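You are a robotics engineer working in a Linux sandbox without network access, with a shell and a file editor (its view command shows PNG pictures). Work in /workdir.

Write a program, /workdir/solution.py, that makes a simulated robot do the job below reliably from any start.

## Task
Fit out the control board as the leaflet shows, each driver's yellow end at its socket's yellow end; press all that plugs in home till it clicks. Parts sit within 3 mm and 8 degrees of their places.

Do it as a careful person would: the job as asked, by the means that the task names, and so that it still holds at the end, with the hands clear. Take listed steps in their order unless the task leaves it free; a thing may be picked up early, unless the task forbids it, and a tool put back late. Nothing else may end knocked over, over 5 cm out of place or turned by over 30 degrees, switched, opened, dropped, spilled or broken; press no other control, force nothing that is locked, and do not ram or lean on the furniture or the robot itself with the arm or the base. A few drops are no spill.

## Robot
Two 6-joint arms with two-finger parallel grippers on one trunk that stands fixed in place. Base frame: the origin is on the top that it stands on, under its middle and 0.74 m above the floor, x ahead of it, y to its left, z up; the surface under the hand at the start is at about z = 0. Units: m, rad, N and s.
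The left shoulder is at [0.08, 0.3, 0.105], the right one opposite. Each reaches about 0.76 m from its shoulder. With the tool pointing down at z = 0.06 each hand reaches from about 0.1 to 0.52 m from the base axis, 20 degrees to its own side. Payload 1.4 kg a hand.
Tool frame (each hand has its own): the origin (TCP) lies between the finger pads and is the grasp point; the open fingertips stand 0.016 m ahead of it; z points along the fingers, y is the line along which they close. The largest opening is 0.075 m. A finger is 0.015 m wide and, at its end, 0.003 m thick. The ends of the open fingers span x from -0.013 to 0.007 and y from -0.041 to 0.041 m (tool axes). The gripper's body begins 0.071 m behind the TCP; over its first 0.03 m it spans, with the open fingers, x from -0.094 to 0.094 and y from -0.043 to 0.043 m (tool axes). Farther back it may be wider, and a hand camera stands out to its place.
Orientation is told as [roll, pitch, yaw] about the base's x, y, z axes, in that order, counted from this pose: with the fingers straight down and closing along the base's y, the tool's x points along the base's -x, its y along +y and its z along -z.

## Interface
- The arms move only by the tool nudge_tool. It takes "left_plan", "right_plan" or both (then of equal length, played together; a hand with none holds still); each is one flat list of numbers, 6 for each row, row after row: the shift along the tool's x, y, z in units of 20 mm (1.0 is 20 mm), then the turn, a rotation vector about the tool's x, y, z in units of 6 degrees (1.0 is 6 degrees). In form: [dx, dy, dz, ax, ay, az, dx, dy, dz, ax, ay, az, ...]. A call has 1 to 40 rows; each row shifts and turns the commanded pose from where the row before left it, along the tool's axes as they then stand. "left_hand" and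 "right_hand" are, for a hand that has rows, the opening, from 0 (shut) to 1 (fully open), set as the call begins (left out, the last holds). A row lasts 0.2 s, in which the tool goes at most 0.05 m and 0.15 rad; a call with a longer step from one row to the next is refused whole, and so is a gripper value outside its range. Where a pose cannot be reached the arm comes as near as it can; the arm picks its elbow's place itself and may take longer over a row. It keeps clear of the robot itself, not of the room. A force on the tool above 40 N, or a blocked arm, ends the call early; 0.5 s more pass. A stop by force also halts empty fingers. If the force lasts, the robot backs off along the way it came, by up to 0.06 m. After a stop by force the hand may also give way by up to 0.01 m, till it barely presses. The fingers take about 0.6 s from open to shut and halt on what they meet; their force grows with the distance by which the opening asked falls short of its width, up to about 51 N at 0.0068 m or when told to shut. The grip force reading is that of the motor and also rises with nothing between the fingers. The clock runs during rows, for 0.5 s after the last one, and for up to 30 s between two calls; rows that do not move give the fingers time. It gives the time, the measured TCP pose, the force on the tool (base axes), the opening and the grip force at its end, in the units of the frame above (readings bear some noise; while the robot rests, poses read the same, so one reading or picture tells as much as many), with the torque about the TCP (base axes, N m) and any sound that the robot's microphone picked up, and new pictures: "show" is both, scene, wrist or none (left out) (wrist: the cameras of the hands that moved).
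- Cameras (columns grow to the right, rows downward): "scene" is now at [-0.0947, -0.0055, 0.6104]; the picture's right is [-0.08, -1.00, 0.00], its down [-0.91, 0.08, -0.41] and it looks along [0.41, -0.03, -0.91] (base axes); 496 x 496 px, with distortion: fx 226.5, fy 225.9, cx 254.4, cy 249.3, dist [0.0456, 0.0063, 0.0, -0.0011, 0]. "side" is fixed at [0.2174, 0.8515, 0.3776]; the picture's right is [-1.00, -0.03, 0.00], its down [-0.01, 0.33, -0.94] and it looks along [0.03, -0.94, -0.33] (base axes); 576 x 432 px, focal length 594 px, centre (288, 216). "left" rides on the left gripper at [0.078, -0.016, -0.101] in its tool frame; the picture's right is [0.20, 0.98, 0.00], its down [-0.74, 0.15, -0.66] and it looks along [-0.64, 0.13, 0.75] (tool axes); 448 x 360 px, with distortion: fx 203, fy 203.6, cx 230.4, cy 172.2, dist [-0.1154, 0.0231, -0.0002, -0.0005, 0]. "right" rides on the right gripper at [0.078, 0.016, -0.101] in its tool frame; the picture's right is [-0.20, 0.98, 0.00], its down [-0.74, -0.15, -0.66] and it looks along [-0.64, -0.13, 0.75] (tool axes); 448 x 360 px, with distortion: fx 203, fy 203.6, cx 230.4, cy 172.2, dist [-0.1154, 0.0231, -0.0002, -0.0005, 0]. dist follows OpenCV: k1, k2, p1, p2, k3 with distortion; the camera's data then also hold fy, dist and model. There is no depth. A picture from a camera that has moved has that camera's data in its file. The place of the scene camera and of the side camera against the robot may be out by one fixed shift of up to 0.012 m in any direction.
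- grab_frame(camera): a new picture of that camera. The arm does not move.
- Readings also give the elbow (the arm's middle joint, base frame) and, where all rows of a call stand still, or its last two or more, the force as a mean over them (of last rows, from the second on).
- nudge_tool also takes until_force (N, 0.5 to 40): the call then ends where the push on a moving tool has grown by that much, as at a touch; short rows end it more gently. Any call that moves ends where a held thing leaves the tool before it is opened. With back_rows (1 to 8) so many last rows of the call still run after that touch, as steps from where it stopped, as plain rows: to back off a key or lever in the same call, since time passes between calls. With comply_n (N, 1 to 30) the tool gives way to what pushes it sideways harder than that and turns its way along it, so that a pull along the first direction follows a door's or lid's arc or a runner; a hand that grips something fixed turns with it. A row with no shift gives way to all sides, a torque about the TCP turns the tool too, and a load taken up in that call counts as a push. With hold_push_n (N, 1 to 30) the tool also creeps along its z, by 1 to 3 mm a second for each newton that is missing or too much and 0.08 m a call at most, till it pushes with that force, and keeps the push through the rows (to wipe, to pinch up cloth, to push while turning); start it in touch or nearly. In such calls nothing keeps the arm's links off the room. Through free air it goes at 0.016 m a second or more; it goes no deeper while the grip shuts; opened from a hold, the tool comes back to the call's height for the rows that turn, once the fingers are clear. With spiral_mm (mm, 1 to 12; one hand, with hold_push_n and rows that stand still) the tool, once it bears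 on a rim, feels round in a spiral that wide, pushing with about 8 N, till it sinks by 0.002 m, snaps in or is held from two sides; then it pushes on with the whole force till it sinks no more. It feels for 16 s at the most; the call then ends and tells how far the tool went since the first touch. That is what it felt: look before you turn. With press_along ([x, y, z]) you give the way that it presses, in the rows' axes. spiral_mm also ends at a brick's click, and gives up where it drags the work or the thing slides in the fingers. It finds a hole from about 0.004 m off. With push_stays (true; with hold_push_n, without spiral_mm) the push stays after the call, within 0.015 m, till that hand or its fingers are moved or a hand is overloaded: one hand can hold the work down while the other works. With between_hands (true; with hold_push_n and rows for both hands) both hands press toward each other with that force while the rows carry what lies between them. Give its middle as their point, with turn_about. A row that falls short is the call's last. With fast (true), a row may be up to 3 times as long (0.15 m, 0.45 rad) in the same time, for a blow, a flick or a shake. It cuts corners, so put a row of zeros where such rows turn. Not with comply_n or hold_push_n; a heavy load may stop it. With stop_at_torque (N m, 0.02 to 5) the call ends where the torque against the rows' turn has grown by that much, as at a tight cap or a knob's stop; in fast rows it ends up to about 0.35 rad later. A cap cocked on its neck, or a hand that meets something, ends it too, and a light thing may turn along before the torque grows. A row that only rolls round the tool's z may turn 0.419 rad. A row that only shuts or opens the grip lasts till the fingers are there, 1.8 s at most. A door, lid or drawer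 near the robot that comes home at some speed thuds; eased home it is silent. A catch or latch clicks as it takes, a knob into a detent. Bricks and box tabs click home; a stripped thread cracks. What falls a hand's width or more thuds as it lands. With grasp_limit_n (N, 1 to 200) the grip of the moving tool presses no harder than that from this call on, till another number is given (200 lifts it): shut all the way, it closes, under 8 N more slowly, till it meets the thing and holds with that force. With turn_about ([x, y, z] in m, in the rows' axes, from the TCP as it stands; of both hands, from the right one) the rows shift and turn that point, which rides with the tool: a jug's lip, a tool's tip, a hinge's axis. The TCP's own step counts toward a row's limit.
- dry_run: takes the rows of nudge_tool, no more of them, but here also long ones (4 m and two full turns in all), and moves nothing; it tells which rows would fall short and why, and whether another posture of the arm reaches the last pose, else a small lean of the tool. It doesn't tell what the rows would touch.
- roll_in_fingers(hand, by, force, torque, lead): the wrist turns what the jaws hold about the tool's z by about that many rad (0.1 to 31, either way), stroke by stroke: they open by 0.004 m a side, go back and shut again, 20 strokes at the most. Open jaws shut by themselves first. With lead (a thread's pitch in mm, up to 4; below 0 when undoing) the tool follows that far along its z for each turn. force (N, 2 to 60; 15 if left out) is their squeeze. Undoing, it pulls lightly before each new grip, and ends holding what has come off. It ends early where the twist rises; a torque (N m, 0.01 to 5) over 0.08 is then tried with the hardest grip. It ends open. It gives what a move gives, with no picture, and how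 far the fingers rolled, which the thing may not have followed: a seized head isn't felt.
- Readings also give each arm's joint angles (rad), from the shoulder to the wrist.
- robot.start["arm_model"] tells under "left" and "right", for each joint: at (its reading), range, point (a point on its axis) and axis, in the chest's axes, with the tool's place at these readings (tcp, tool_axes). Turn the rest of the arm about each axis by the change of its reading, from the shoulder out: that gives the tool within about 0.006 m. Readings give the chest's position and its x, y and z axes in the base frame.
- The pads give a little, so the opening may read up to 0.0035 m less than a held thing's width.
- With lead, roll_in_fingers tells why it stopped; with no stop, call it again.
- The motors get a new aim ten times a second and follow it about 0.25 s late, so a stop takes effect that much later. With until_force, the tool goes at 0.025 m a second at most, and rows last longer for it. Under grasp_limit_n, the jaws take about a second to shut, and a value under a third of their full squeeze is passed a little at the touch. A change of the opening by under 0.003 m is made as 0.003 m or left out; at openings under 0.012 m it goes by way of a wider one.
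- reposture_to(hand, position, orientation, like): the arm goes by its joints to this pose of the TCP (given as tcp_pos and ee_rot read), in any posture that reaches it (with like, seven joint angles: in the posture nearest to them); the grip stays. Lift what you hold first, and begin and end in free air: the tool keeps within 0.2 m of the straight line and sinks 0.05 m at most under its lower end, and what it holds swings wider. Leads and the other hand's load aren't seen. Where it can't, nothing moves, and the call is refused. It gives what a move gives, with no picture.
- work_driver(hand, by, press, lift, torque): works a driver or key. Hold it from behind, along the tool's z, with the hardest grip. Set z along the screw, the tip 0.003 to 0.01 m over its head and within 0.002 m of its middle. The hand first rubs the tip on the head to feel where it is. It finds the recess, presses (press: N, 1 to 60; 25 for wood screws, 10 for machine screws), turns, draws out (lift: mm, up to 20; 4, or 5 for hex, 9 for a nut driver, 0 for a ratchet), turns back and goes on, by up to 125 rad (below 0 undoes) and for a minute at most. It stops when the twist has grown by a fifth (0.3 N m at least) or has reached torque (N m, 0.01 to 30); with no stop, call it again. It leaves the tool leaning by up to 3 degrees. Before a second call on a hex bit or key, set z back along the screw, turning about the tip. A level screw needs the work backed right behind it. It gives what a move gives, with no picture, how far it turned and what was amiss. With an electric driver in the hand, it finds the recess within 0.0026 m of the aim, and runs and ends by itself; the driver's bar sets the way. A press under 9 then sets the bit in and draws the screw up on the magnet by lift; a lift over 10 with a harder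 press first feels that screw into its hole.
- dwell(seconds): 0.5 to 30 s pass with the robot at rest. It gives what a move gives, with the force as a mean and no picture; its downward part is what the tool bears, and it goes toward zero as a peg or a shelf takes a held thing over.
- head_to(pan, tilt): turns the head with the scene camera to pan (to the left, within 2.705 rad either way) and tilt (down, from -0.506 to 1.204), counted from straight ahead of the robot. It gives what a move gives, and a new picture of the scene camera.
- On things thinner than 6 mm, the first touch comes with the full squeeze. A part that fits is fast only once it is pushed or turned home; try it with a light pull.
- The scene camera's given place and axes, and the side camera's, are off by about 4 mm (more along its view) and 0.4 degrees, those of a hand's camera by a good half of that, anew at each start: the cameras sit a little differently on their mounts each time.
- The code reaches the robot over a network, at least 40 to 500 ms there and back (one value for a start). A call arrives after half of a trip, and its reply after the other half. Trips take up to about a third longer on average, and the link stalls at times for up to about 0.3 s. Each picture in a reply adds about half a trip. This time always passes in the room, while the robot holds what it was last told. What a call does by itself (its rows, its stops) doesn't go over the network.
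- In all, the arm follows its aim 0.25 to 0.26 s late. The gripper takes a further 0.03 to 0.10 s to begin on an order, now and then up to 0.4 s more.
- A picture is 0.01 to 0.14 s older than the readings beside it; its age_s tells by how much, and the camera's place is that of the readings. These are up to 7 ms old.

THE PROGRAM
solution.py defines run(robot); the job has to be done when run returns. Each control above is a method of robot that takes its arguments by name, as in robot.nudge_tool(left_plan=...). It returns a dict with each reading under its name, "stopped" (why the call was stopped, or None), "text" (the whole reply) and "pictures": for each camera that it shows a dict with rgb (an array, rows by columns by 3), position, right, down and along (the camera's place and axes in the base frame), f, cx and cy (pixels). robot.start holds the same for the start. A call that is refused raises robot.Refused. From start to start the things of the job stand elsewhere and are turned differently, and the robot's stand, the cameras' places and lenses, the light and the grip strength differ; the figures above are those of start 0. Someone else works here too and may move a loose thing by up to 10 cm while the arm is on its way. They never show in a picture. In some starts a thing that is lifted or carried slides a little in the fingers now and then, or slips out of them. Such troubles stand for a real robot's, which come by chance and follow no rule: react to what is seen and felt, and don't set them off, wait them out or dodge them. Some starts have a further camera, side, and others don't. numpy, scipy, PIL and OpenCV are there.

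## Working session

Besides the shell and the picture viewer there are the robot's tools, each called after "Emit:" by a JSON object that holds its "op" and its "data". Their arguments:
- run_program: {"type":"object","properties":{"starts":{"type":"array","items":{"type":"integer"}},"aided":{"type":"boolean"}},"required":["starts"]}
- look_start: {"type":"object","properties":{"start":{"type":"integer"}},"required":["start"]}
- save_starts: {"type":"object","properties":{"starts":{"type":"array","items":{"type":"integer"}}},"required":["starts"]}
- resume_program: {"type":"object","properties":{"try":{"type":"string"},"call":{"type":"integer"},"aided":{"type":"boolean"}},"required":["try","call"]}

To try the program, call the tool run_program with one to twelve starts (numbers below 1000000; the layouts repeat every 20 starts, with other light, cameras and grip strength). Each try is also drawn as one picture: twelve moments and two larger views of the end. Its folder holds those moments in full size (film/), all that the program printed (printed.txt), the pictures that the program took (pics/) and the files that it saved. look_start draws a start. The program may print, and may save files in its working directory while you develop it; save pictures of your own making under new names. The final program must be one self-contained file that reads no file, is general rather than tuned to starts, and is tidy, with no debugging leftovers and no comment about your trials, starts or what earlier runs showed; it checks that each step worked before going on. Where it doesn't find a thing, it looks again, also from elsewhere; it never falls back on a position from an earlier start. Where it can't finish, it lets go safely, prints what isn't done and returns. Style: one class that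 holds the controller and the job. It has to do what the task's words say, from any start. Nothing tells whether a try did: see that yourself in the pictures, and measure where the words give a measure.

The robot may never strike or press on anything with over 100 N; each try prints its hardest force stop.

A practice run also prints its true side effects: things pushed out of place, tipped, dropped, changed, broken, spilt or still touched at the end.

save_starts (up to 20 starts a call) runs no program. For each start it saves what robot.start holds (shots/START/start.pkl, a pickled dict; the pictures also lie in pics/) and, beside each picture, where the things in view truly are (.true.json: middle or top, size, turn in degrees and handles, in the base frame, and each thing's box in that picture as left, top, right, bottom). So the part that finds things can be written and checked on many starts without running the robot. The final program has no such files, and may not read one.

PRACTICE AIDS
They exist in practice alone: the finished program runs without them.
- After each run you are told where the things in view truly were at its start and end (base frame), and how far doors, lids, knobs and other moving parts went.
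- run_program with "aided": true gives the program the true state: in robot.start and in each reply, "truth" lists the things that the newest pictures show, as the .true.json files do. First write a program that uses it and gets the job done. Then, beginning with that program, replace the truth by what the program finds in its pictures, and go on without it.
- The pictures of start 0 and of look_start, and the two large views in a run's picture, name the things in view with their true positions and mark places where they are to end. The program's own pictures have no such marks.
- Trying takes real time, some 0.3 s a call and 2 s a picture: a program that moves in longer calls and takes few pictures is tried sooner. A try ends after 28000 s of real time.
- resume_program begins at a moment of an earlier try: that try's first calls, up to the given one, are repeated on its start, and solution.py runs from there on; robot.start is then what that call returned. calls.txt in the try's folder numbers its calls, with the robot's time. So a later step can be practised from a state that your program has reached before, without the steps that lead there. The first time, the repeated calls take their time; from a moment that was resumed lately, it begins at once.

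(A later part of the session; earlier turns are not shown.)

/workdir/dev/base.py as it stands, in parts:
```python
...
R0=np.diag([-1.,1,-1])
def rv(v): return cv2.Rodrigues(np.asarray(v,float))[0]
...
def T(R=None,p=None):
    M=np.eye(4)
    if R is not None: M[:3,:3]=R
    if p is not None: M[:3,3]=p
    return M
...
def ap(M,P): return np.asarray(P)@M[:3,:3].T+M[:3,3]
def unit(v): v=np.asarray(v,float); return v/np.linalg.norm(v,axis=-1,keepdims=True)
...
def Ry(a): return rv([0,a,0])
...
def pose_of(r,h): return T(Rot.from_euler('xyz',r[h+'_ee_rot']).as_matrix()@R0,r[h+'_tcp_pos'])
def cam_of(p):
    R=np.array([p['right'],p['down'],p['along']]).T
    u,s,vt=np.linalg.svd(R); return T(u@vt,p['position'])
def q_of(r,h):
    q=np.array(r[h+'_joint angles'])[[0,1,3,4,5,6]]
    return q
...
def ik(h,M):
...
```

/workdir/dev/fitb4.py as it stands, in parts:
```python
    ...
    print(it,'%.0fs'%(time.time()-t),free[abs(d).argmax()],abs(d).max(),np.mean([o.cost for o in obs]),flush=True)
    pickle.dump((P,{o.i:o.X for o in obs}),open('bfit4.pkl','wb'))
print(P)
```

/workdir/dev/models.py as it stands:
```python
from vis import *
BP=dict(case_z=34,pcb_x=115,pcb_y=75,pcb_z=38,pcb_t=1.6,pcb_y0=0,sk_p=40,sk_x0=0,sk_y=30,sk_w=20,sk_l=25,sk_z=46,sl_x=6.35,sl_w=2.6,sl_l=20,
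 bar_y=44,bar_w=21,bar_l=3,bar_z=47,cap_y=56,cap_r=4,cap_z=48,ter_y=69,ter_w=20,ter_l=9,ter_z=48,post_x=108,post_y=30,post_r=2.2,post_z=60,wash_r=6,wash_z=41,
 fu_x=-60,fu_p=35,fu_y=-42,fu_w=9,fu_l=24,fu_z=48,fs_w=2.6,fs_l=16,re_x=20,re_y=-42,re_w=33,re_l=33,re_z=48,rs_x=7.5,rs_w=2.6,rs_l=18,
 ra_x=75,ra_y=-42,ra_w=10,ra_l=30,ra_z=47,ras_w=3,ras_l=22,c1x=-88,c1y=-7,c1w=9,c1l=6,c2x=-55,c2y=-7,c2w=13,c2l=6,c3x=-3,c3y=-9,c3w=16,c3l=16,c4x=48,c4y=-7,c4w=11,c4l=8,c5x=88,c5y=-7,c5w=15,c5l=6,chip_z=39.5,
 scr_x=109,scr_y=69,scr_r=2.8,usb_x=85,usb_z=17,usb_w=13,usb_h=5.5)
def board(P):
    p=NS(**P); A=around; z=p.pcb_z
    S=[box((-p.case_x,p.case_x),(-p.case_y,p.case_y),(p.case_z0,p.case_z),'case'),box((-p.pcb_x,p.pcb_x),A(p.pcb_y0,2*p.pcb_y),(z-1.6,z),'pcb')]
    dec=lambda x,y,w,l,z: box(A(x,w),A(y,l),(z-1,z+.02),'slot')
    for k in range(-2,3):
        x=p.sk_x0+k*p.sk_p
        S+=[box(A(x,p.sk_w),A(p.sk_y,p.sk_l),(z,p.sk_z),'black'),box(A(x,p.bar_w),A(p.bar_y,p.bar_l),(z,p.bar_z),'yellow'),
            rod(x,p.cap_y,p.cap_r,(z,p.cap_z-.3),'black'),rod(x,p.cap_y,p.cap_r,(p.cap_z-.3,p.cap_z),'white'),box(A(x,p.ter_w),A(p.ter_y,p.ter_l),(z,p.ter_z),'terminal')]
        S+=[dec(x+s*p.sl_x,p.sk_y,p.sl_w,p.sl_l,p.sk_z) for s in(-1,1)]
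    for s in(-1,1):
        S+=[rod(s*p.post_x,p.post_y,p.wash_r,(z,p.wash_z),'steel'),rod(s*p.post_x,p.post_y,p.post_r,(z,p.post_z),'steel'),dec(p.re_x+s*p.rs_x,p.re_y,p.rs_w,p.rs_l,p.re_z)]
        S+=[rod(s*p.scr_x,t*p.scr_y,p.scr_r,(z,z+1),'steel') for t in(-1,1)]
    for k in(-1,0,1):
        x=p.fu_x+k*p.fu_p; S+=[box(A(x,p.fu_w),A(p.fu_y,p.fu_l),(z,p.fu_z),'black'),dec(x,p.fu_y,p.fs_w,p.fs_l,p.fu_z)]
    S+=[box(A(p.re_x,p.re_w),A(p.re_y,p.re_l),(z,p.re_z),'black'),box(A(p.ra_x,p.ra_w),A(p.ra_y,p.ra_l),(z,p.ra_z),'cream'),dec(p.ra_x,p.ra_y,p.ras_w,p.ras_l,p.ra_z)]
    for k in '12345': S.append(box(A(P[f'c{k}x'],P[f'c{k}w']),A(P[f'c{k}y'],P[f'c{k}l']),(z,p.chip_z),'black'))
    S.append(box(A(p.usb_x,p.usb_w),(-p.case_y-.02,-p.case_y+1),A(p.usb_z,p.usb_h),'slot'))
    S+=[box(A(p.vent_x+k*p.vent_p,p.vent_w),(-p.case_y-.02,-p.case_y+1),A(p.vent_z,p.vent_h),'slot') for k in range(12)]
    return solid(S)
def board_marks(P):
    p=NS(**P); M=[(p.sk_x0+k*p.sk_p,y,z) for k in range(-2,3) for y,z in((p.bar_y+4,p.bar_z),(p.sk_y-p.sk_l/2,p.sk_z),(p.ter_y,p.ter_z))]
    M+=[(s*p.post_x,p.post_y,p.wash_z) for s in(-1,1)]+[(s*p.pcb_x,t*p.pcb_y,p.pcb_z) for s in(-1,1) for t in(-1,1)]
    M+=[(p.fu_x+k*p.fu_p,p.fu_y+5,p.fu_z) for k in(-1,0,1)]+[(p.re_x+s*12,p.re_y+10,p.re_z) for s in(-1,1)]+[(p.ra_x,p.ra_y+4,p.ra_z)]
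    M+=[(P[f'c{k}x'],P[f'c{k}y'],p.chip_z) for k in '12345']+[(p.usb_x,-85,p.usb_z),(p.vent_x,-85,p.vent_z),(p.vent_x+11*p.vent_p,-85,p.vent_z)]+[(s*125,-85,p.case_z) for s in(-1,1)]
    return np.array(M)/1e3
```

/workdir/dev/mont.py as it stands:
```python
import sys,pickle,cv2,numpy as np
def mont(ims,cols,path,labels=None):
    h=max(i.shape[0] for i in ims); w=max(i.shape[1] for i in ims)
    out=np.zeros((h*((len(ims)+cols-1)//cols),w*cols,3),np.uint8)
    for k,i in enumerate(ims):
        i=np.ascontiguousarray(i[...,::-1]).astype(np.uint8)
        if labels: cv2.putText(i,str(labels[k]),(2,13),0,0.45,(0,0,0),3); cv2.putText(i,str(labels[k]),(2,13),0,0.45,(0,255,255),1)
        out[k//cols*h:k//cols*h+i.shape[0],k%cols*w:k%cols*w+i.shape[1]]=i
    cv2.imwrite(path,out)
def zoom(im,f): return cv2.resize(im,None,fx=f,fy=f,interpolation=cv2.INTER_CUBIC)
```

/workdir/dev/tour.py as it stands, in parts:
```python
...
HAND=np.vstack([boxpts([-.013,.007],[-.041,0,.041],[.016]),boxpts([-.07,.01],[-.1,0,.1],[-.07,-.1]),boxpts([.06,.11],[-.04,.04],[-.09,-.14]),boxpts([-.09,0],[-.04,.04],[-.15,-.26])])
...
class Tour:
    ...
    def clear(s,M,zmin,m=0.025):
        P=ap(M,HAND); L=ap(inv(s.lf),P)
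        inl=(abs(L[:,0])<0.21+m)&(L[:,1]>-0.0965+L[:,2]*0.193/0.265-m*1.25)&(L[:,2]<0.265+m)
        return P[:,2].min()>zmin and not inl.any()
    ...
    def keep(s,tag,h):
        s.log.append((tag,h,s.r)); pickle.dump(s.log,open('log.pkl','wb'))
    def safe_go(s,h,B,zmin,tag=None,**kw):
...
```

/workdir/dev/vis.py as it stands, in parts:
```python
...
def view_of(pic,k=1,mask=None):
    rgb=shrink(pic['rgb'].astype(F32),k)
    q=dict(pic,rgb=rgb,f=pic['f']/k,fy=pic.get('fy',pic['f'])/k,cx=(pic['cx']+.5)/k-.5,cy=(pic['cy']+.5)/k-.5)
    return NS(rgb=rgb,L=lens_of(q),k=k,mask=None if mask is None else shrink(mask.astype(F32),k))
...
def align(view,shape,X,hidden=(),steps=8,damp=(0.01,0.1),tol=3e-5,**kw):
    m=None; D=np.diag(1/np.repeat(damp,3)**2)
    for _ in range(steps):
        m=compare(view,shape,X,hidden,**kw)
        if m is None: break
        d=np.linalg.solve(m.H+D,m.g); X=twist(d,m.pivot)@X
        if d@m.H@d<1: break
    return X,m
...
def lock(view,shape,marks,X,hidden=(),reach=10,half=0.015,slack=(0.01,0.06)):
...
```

```bash
cd /workdir/dev; python3 - <<'EOF'
import pickle
P,Xs=pickle.load(open('bfit4.pkl','rb'))
s=open('models.py').read()
a=s.index('BP=dict('); b=s.index('def board(P)')
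s=s[:a]+'''BP=dict(case_x=125,case_y=85,case_z0=0,case_z=34,pcb_x=112.3,pcb_y=72.2,pcb_z=40,pcb_y0=0,sk_p=36,sk_x0=0,sk_y=26,sk_w=19.5,sk_l=27.4,sk_z=49,sl_x=6.35,sl_w=2.9,sl_l=21.6,
 bar_y=38.2,bar_w=19.54,bar_l=3.04,bar_z=49.1,cap_y=50,cap_r=3.55,cap_z=49.5,ter_y=65.5,ter_w=18,ter_l=9,ter_z=51.1,post_x=102,post_y=26,post_r=2.3,post_z=59.5,wash_r=5.5,wash_z=43.1,
 fu_x=-56,fu_p=32,fu_y=-43,fu_w=9.3,fu_l=23.3,fu_z=50.1,fs_w=2.9,fs_l=16.8,re_x=22,re_y=-43,re_w=30.3,re_l=30.3,re_z=51.1,rs_x=8,rs_w=2.9,rs_l=16.7,
 ra_x=72,ra_y=-43,ra_w=9.3,ra_l=28.3,ra_z=49.1,ras_w=2.7,ras_l=22.2,c1x=-80,c1y=-13,c1w=7.8,c1l=5.8,c2x=-50,c2y=-12,c2w=11.8,c2l=5.8,c3x=-2,c3y=-12,c3w=15.8,c3l=15.8,c4x=44,c4y=-12,c4w=9.9,c4l=7.9,c5x=82,c5y=-12,c5w=14,c5l=6,chip_z=41.7,
 scr_x=106,scr_y=66,scr_r=2.9,usb_x=90,usb_z=18,usb_w=13.35,usb_h=5.5,vent_x=-20,vent_p=5.5,vent_w=2.8,vent_z=16,vent_h=17.1)
'''+s[b:]
open('models.py','w').write(s)
EOF
cat > armerr.py <<'EOF'
from shapefit import *
from models import *
from scipy.optimize import least_squares
np.set_printoptions(precision=2,suppress=True,linewidth=200)
L=pickle.load(open('../runs/004_start0/log.pkl','rb')); masks=pickle.load(open('masks.pkl','rb')); P,Xs=pickle.load(open('bfit4.pkl','rb'))
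S=board(BP); B=T(Rz(np.radians(163)),[.248,-.03,0]); out={}
for i,X in Xs.items():
    h=L[i][1]; r=L[i][2]; p=r['pictures'][h]; v=view_of(p,1,masks[h]); X=X@T(p=[0,0,-.002])
    X,n=lock(v,S,board_marks(BP),X,reach=4); X1=X; X,m=align(v,S,X,steps=10); out[i]=X
    C=B@inv(X); M=pose_of(r,h); mount=inv(M)@cam_of(p); Mt=C@inv(mount)
    print(i,h[0],q_of(r,h),'dp',(Mt[:3,3]-M[:3,3])*1e3,'dr',np.degrees(lg(Mt[:3,:3]@M[:3,:3].T)),'dq',np.degrees(ik(h,Mt)[0]-q_of(r,h)),'lock-align',(ap(X1,[0,0,.045])-ap(X,[0,0,.045]))*1e3)
pickle.dump(out,open('bposes.pkl','wb'))
EOF
python3 armerr.py
```

```text
6 l [ 1.15  0.55  1.26  1.38  1.67 -1.56] dp [ 1.5   2.29 -7.79] dr [ 0.05 -1.18  3.33] dq [ 0.02  0.27  1.57 -1.9   0.89  3.46] lock-align [-0.04 -0.04 -0.17]
7 l [0.84 0.64 1.1  1.02 1.4  0.95] dp [ 1.72  3.15 -9.35] dr [0.93 0.97 2.89] dq [-0.29 -0.17  2.05 -1.03  0.79  2.59] lock-align [-0.25  0.62 -0.43]
8 l [0.73 0.47 1.39 1.38 1.54 1.07] dp [ 1.93  3.04 -7.56] dr [ 1.2  -0.46  2.96] dq [-0.32 -0.2   1.89 -1.25  0.97  2.81] lock-align [-0.29 -0.03 -0.01]
9 l [0.92 0.21 1.7  1.16 1.54 1.68] dp [ 2.07  5.82 -8.11] dr [1.02 0.09 3.3 ] dq [-0.48 -0.45  2.23 -0.95  0.83  2.75] lock-align [-0.02  0.33 -0.32]
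10 l [ 0.85 -0.03  1.96  0.92  1.62  1.49] dp [ 0.93  4.68 -7.71] dr [0.24 0.61 2.98] dq [-0.43 -0.26  1.94 -0.87  0.43  2.46] lock-align [-0.12  0.12 -0.04]
11 l [1.03 0.43 1.4  1.16 1.51 1.1 ] dp [ 4.34  4.78 -8.76] dr [1.09 0.18 3.46] dq [-0.67 -0.1   1.99 -1.07  0.78  2.69] lock-align [-0.04  0.25 -0.2 ]
12 l [ 1.2  -0.04  2.06  0.57  1.9   0.66] dp [ 3.4   4.2  -7.82] dr [-0.3   0.46  3.  ] dq [-0.62  0.24  1.4  -0.84  0.8   2.5 ] lock-align [ 0.07  0.02 -0.15]
13 l [1.24 0.33 1.54 1.09 2.2  1.62] dp [ 3.68  5.63 -7.77] dr [-0.89 -0.51  2.8 ] dq [-0.59 -0.49  2.61 -1.45  0.57  2.72] lock-align [-0.14  0.15 -0.06]
14 l [ 0.91  0.48  1.3   1.43  1.07 -1.4 ] dp [-0.35  0.42 -7.17] dr [ 1.79 -0.12  2.79] dq [ 0.29  0.28  1.31 -1.77  0.9   3.58] lock-align [-0.12  0.14 -0.45]
15 l [ 0.97  0.    1.99  0.73  1.04 -0.87] dp [ 0.75  2.14 -7.81] dr [1.63 0.96 2.9 ] dq [ 0.04  0.63  0.9  -1.11  1.29  3.09] lock-align [-0.05  0.13 -0.32]
16 l [ 0.75 -0.24  2.27  0.89  0.79 -1.03] dp [-1.69  0.57 -7.48] dr [1.61 1.21 2.75] dq [ 0.49 -0.28  1.78 -2.58  1.11  4.36] lock-align [-0.28 -0.05 -0.3 ]
17 l [ 0.61  0.18  1.86  1.22  0.76 -1.5 ] dp [-1.4   1.34 -6.36] dr [1.58 0.77 2.77] dq [ 0.16 -0.68  1.96 -2.91  0.55  4.27] lock-align [-0.87  0.26 -1.82]
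40 r [ 1.02  0.47  1.38  1.3   1.53 -1.6 ] dp [ 1.87  3.2  -4.25] dr [-2.12 -1.49  0.17] dq [ 0.95  1.96 -1.6   0.71  2.36  0.8 ] lock-align [ 0.19 -0.06  0.31]
41 r [ 0.89 -0.19  2.16  0.78  1.42 -1.93] dp [-0.61  2.51 -4.71] dr [-2.56 -1.02 -0.28] dq [ 2.04  1.71 -0.81  0.29  3.12  1.17] lock-align [-0.19  0.09 -0.15]
42 r [ 1.28  0.35  1.51  1.41  1.66 -1.8 ] dp [ 1.44  2.59 -4.43] dr [-1.3  -2.04  0.41] dq [ 0.91  1.21 -0.08 -0.4   2.2   0.8 ] lock-align [ 0.07  0.41 -0.93]
43 r [ 0.97  0.47  1.35  1.42  1.43 -0.62] dp [ 7.11  3.53 -5.57] dr [-1.78 -1.69  0.76] dq [ 0.58  2.15 -1.87  0.16  2.45  0.05] lock-align [-0.12  0.27 -0.11]
44 r [ 1.15  0.56  1.21  1.3   1.42 -0.05] dp [ 9.51 -0.11 -6.85] dr [-1.83 -1.78  0.16] dq [-0.21  1.99 -1.69  0.63  2.38 -0.56] lock-align [ 0.1   0.46 -0.54]
45 r [0.92 0.28 1.64 1.2  1.44 0.78] dp [ 8.23 -5.55 -7.96] dr [-2.15 -1.58  0.49] dq [-0.41  1.08 -0.07 -0.21  2.55 -0.91] lock-align [ 0.12  0.39 -0.39]
46 r [1.21 0.19 1.73 1.23 2.1  1.55] dp [ 8.84 -6.88 -0.98] dr [-1.5  -2.37  0.52] dq [-0.47 -0.42  1.33 -0.95  2.77 -1.21] lock-align [-0.05  0.17  0.08]
47 r [ 1.02 -0.33  2.34  0.39  1.38  0.04] dp [ 9.06  0.2  -6.09] dr [-1.81 -0.96 -0.85] dq [-0.43  2.27 -0.79 -0.14  1.59 -0.92] lock-align [0.01 0.08 0.29]
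48 r [ 0.83  0.25  1.62  1.35  1.1  -1.31] dp [ 3.31  3.87 -5.24] dr [-2.27 -1.37  0.78] dq [ 1.31  1.98 -1.61  0.01  2.44  0.8 ] lock-align [ 0.03  0.3  -0.2 ]
49 r [ 0.74  0.54  1.22  1.44  1.13 -1.36] dp [ 2.2   4.54 -5.  ] dr [-2.38 -1.09  0.6 ] dq [ 1.32  2.03 -2.35  0.72  2.38  0.81] lock-align [-0.07  0.38 -0.31]
50 r [1.   0.29 1.57 1.17 1.95 1.64] dp [ 6.  -8.4 -3.8] dr [-2.14 -1.79  0.14] dq [-0.34 -0.05  1.15 -0.54  2.58 -0.8 ] lock-align [0.07 0.14 0.14]
```

```bash
cd /workdir/dev; cat > armerr2.py <<'EOF'
from models import *
from scipy.optimize import least_squares
np.set_printoptions(precision=2,suppress=True,linewidth=200)
L=pickle.load(open('../runs/004_start0/log.pkl','rb')); Xs=pickle.load(open('bposes.pkl','rb'))
B=T(Rz(np.radians(163)),[.248,-.03,0])
def ex(d): return T(rv(d[3:]),d[:3])
for name,use in (('mount',[0]*6+[1]*6+[0]*8),('joints',[1]*6+[0]*14),('both',[1]*12+[0]*8),('+sag',[1]*12+[1,1]+[0]*6),('+back',[1]*20)):
  for h in SG:
    idx=[i for i in Xs if L[i][1]==h]; use=np.array(use,float)
    sig=np.r_[[.03]*6,[.004]*3,[.04]*3,.05,.05,[.01]*6]
    def res(x,pr=True):
        x=x*sig*use; out=[]
        for i in idx:
            r=L[i][2]; M=pose_of(r,h); q=ik(h,M)[0]; mount=inv(M)@cam_of(r['pictures'][h]); dirn=np.sign(q-q_of(L[i-1][2],h))
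            rad=np.hypot(M[0,3]-.06,abs(M[1,3])-.3 if 0 else M[1,3]-.3*SG[h])
            qq=q+x[:6]+dirn*x[14:20]; qq[1]+=x[12]*(rad-.35); qq[2]+=x[13]*(rad-.264*np.sin(q[1])-.25)
            Mp=fk(h,qq)@ex(x[6:12]); Mt=B@inv(Xs[i])@inv(mount)
            out.append(np.r_[(Mt[:3,3]-Mp[:3,3])*1e3,np.degrees(lg(Mt[:3,:3]@Mp[:3,:3].T))])
        out=np.array(out)
        return np.r_[(out/[.7,.7,.7,.25,.25,.25]).ravel(),x/sig] if pr else out
    x=least_squares(res,np.zeros(20)).x; o=res(x,False); x=x*sig*use
    print(name,h,'rms',np.sqrt((o**2).mean(0)),'dq',np.degrees(x[:6]),'mount',x[6:9]*1e3,np.degrees(x[9:12]),'sag',x[12:14],np.degrees(x[14:]))
EOF
python3 armerr2.py
```

```text
mount left rms [2.36 4.34 1.46 0.64 0.47 0.19] dq [ 0.  0.  0. -0.  0.  0.] mount [0.57 2.68 6.77] [-0.81  0.05 -3.09] sag [0. 0.] [0. 0. 0. 0. 0. 0.]
mount right rms [3.56 2.43 1.65 1.74 1.69 0.4 ] dq [ 0. -0.  0.  0.  0.  0.] mount [-2.77 -5.38  5.33] [ 0.36  0.82 -0.35] sag [0. 0.] [0. 0. 0. 0. 0. 0.]
joints left rms [1.14 2.95 0.67 0.29 0.38 0.39] dq [-0.4   0.15  1.53 -1.12  0.59  2.47] mount [0. 0. 0.] [0. 0. 0.] sag [0. 0.] [0. 0. 0. 0. 0. 0.]
joints right rms [3.4  4.75 1.35 0.26 0.25 0.3 ] dq [ 0.35  1.25 -0.43 -0.05  2.31 -0.35] mount [0. 0. 0.] [0. 0. 0.] sag [0. 0.] [0. 0. 0. 0. 0. 0.]
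both left rms [0.8  0.77 0.68 0.21 0.2  0.21] dq [-0.17 -0.12  1.58 -1.11  0.63  0.92] mount [-1.53  1.4   1.63] [-0.51  0.06 -1.98] sag [0. 0.] [0. 0. 0. 0. 0. 0.]
both right rms [0.78 0.92 1.04 0.2  0.13 0.19] dq [ 0.46  0.72 -0.07  0.16  2.49 -0.32] mount [-4.81 -3.62  2.28] [-0.1  -0.07  0.35] sag [0. 0.] [0. 0. 0. 0. 0. 0.]
+sag left rms [0.69 0.67 0.62 0.19 0.13 0.21] dq [-0.16 -0.19  1.41 -1.03  0.67  0.94] mount [-1.42  1.28  2.11] [-0.46  0.06 -1.99] sag [0.02 0.04] [0. 0. 0. 0. 0. 0.]
+sag right rms [0.56 0.75 0.44 0.15 0.11 0.19] dq [ 0.48  0.76 -0.65  0.61  2.49 -0.32] mount [-4.41 -3.76  4.03] [-0.1  -0.07  0.37] sag [-0.02  0.06] [0. 0. 0. 0. 0. 0.]
+back left rms [0.39 0.32 0.53 0.2  0.14 0.19] dq [-0.14 -0.14  1.56 -1.21  0.66  0.94] mount [-1.76  1.25  1.26] [-0.47  0.02 -1.99] sag [0.01 0.04] [-0.12 -0.02 -0.09 -0.08 -0.05 -0.06]
+back right rms [0.3  0.46 0.41 0.11 0.09 0.12] dq [ 0.5   0.82 -0.28  0.22  2.53 -0.33] mount [-4.64 -3.94  2.2 ] [-0.13 -0.1   0.41] sag [-0.02  0.04] [-0.16 -0.13 -0.13 -0.09 -0.01 -0.  ]
```

```bash
cd /workdir; cat > solution.py <<'EOF'
import sys; sys.path.insert(0,'/workdir/dev')
from tour import *
def run(robot):
    print('t0',time.time())
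    s=Tour(robot); h='left'; sp=robot.start['pictures']['side']; C=cam_of(sp)
    for tag,d in (('+x',[1,0,0]),('-x',[-1,0,0]),('+y',[0,1,0]),('-y',[0,-1,0]),('+z',[0,0,1])):
      for dist,zc in ((0.16,-0.03),(0.33,-0.11)):
        best=None
        for k in range(4000):
            ray=C[:3,:3]@unit([s.rng.uniform(-.15,.15),s.rng.uniform(-.1,.1),1])
            Rm=rv(ray*s.rng.uniform(-np.pi,np.pi))@Rot.align_vectors([-ray],[d])[0].as_matrix()
            M=T(Rm,C[:3,3]+ray*dist-Rm@[0,0,zc if tag!='+z' else 0]); q,m=ik(h,M)
            if m>0.05 and s.clear(M,0.08) and np.linalg.norm(ap(M,HAND)-C[:3,3],axis=1).min()>0.07:
                c=min(m,.3)+abs((C[:3,:3].T@Rm)[0,2])*.3
                if best is None or c>best[0]: best=(c,M)
        if best is None: print('none',tag,dist); continue
        s.safe_go(h,best[1],0.07)
        for op in ((1,0) if tag in('+x','-x','+z') and dist<.2 else (1,)):
            s.r=robot.nudge_tool(left_plan=[0]*12,left_hand=op); s.r=dict(s.r,pictures=robot.grab_frame(camera='side')['pictures']); s.keep((tag,dist,op),h)
        s.r=robot.nudge_tool(left_plan=[0]*6,left_hand=1)
    s.safe_go(h,T(Ry(-0.7)@R0,[0.35,0.5,0.12]),0.07); s.safe_go('right',T(Ry(-0.7)@R0,[0.35,-0.5,0.12]),0.07)
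    for op in (1,0.6,0.35,0.2,0.07,0):
        s.r=robot.nudge_tool(left_plan=[0]*24,right_plan=[0]*24,left_hand=op,right_hand=op,show='wrist'); s.keep(('own',op),h)
        print(op,s.r['left_gripper_width'],s.r['right_gripper_width'],s.r['left_gripper_force'],s.r['time_s'])
    print('t1',time.time())
EOF
```

```text
(no output)
```

Emit:
{"op": "run_program", "data": {"starts": [0,2,4], "aided": true}}

```text
start 0: the program ran to its end; ended at 90 s after 54 calls; force stops 0; side effects: none; picture: runs/005_start0/film.png
truly, at the start (base frame, m): control board middle [0.248, -0.03, 0.03], turned 163.0 degrees; fan bridge middle [0.382, -0.28, 0.029], turned -72.0 degrees; axis driver module middle [0.199, 0.319, 0.017], turned 88.0 degrees; axis driver module middle [0.347, 0.221, 0.017], turned -110.0 degrees; axis driver module middle [0.188, 0.164, 0.017], turned 136.0 degrees; axis driver module middle [0.232, 0.29, 0.017], turned 90.0 degrees; extruder driver module middle [0.35, 0.343, 0.017], turned -101.0 degrees; blade fuse middle [0.222, -0.245, 0.011], turned 73.0 degrees; blade fuse middle [0.296, -0.297, 0.011], turned 169.0 degrees; blade fuse middle [0.228, -0.191, 0.011], turned -109.0 degrees; bed relay middle [0.405, 0.246, 0.023], turned 2.0 degrees; radio card middle [0.348, 0.187, 0.033], turned -95.0 degrees; memory stick middle [0.237, -0.385, 0.02], turned -90.0 degrees; parts board middle [0.295, -0.305, 0.01], turned -90.0 degrees; parts board middle [0.293, 0.248, 0.01], turned -95.0 degrees; leaflet middle [0.565, -0.043, 0.133], turned -91.0 degrees
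truly, at the end (base frame, m): control board middle [0.248, -0.03, 0.03], turned 163.0 degrees; fan bridge middle [0.382, -0.28, 0.029], turned -72.0 degrees; axis driver module middle [0.199, 0.319, 0.017], turned 88.0 degrees; axis driver module middle [0.347, 0.221, 0.017], turned -110.0 degrees; axis driver module middle [0.188, 0.164, 0.017], turned 136.0 degrees; axis driver module middle [0.232, 0.29, 0.017], turned 90.0 degrees; extruder driver module middle [0.35, 0.343, 0.017], turned -101.0 degrees; blade fuse middle [0.222, -0.245, 0.011], turned 73.0 degrees; blade fuse middle [0.296, -0.297, 0.011], turned 169.0 degrees; blade fuse middle [0.228, -0.191, 0.011], turned -109.0 degrees; bed relay middle [0.405, 0.246, 0.023], turned 2.0 degrees; radio card middle [0.348, 0.187, 0.033], turned -95.0 degrees; memory stick middle [0.237, -0.385, 0.02], turned -90.0 degrees; parts board middle [0.295, -0.305, 0.01], turned -90.0 degrees; parts board middle [0.293, 0.248, 0.01], turned -95.0 degrees
t0 1798247000.432782
1 0.0746 0.075 0.1 80.9
0.6 0.0445 0.045 0.0 82.7
0.35 0.0266 0.026 0.1 84.4
0.2 0.0146 0.015 0.0 86.2
0.07 0.0052 0.006 0.0 87.7
0 0.0 0.0 37.2 89.5
t1 1798247101.3118696

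start 2: the program ran to its end; ended at 44 s after 17 calls; force stops 0; side effects: none; picture: runs/005_start2/film.png
truly, at the start (base frame, m): control board middle [0.391, 0.031, 0.03], turned 77.0 degrees; fan bridge middle [0.452, -0.371, 0.025], turned -102.0 degrees; axis driver module middle [0.185, 0.349, 0.008], turned -51.0 degrees; axis driver module middle [0.263, 0.254, 0.017], turned 11.0 degrees; axis driver module middle [0.471, 0.364, 0.017], turned -63.0 degrees; axis driver module middle [0.336, 0.238, 0.017], turned 22.0 degrees; extruder driver module middle [0.42, 0.397, 0.017], turned 173.0 degrees; blade fuse middle [0.302, -0.259, 0.011], turned -87.0 degrees; blade fuse middle [0.383, -0.379, 0.011], turned -47.0 degrees; blade fuse middle [0.33, -0.219, 0.011], turned -52.0 degrees; bed relay middle [0.416, 0.213, 0.023], turned -57.0 degrees; radio card middle [0.422, 0.253, 0.033], turned -88.0 degrees; memory stick middle [0.279, -0.346, 0.02], turned -106.0 degrees; parts board middle [0.36, 0.305, 0.01], turned -88.0 degrees; parts board middle [0.357, -0.286, 0.01], turned -106.0 degrees; leaflet middle [0.63, 0.06, 0.133], turned -89.0 degrees
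truly, at the end (base frame, m): control board middle [0.391, 0.031, 0.03], turned 77.0 degrees; fan bridge middle [0.452, -0.371, 0.025], turned -102.0 degrees; axis driver module middle [0.185, 0.349, 0.008], turned -51.0 degrees; axis driver module middle [0.263, 0.254, 0.017], turned 11.0 degrees; axis driver module middle [0.471, 0.364, 0.017], turned -63.0 degrees; axis driver module middle [0.336, 0.238, 0.017], turned 22.0 degrees; extruder driver module middle [0.42, 0.397, 0.017], turned 173.0 degrees; blade fuse middle [0.302, -0.259, 0.011], turned -87.0 degrees; blade fuse middle [0.383, -0.379, 0.011], turned -47.0 degrees; blade fuse middle [0.33, -0.219, 0.011], turned -52.0 degrees; bed relay middle [0.416, 0.213, 0.023], turned -57.0 degrees; radio card middle [0.422, 0.253, 0.033], turned -88.0 degrees; memory stick middle [0.279, -0.346, 0.02], turned -106.0 degrees; parts board middle [0.36, 0.305, 0.01], turned -88.0 degrees; parts board middle [0.357, -0.286, 0.01], turned -106.0 degrees; red tape gun middle [0.259, -0.405, -0.186], turned 0.0 degrees
t0 1798246997.9241374
none +x 0.16
none -x 0.16
none -x 0.33
none +y 0.16
none +y 0.33
none -y 0.16
none -y 0.33
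none +z 0.16
1 0.075 0.075 0.0 35.4
0.6 0.045 0.045 0.1 37.2
0.35 0.026 0.026 0.0 39.0
0.2 0.015 0.015 0.1 40.7
0.07 0.006 0.006 0.2 42.5
0 0.0 0.0 40.8 44.1
t1 1798247052.1750784

start 4: the program ran to its end; ended at 36 s after 12 calls; force stops 0; side effects: none; picture: runs/005_start4/film.png
truly, at the start (base frame, m): control board middle [0.236, 0.016, 0.03], turned -7.0 degrees; fan bridge middle [0.357, -0.262, 0.029], turned -89.0 degrees; axis driver module middle [0.409, 0.281, 0.017], turned -121.0 degrees; axis driver module middle [0.356, 0.408, 0.017], turned -79.0 degrees; extruder driver module middle [0.348, 0.2, 0.016], turned -76.0 degrees; blade fuse middle [0.176, -0.218, 0.007], turned 171.0 degrees; blade fuse middle [0.427, -0.168, 0.007], turned 0.0 degrees; blade fuse middle [0.275, -0.219, 0.011], turned 176.0 degrees; bed relay middle [0.229, 0.269, 0.023], turned 112.0 degrees; radio card middle [0.36, 0.251, 0.033], turned -88.0 degrees; memory stick middle [0.246, -0.343, 0.02], turned -89.0 degrees; parts board middle [0.298, 0.304, 0.01], turned -88.0 degrees; parts board middle [0.302, -0.263, 0.01], turned -89.0 degrees; leaflet middle [0.574, 0.045, 0.133], turned -90.0 degrees
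truly, at the end (base frame, m): control board middle [0.236, 0.016, 0.03], turned -7.0 degrees; fan bridge middle [0.357, -0.262, 0.029], turned -89.0 degrees; axis driver module middle [0.409, 0.281, 0.017], turned -121.0 degrees; axis driver module middle [0.356, 0.408, 0.017], turned -79.0 degrees; axis driver module middle [0.226, 0.406, 0.017], turned -37.0 degrees; extruder driver module middle [0.348, 0.2, 0.016], turned -76.0 degrees; blade fuse middle [0.176, -0.218, 0.007], turned 171.0 degrees; blade fuse middle [0.427, -0.168, 0.007], turned 0.0 degrees; blade fuse middle [0.275, -0.219, 0.011], turned 176.0 degrees; bed relay middle [0.229, 0.269, 0.023], turned 112.0 degrees; radio card middle [0.36, 0.251, 0.033], turned -88.0 degrees; memory stick middle [0.246, -0.343, 0.02], turned -89.0 degrees; parts board middle [0.298, 0.304, 0.01], turned -88.0 degrees; parts board middle [0.302, -0.263, 0.01], turned -89.0 degrees
t0 1798247000.3188763
none +x 0.16
none +x 0.33
none -x 0.16
none -x 0.33
none +y 0.16
none +y 0.33
none -y 0.16
none -y 0.33
none +z 0.16
1 0.0749 0.0749 0.0 24.9
0.6 0.0449 0.0449 0.0 27.1
0.35 0.0261 0.0261 0.0 29.2
0.2 0.0149 0.0149 0.0 31.3
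0.07 0.0059 0.0059 0.2 33.5
0 0.0 0.0 44.1 35.6
t1 1798247044.9930832
```

```bash
cd /workdir/dev; python3 -c "
from mont import *
L=pickle.load(open('../runs/005_start0/log.pkl','rb'))
I=[(t,r) for t,h,r in L if t[0]!='own']
mont([(255*(r['pictures']['side']['rgb']/255.)**0.55).astype(np.uint8) for t,r in I[:12]],3,'../v/a.png',[t for t,r in I])
I=[(t,r) for t,h,r in L if t[0]=='own']
mont([zoom((255*(r['pictures']['left']['rgb'][110:]/255.)**0.55).astype(np.uint8),2) for t,r in I],2,'../v/b.png',[t for t,r in I])
"
```

```text
(no output)
```

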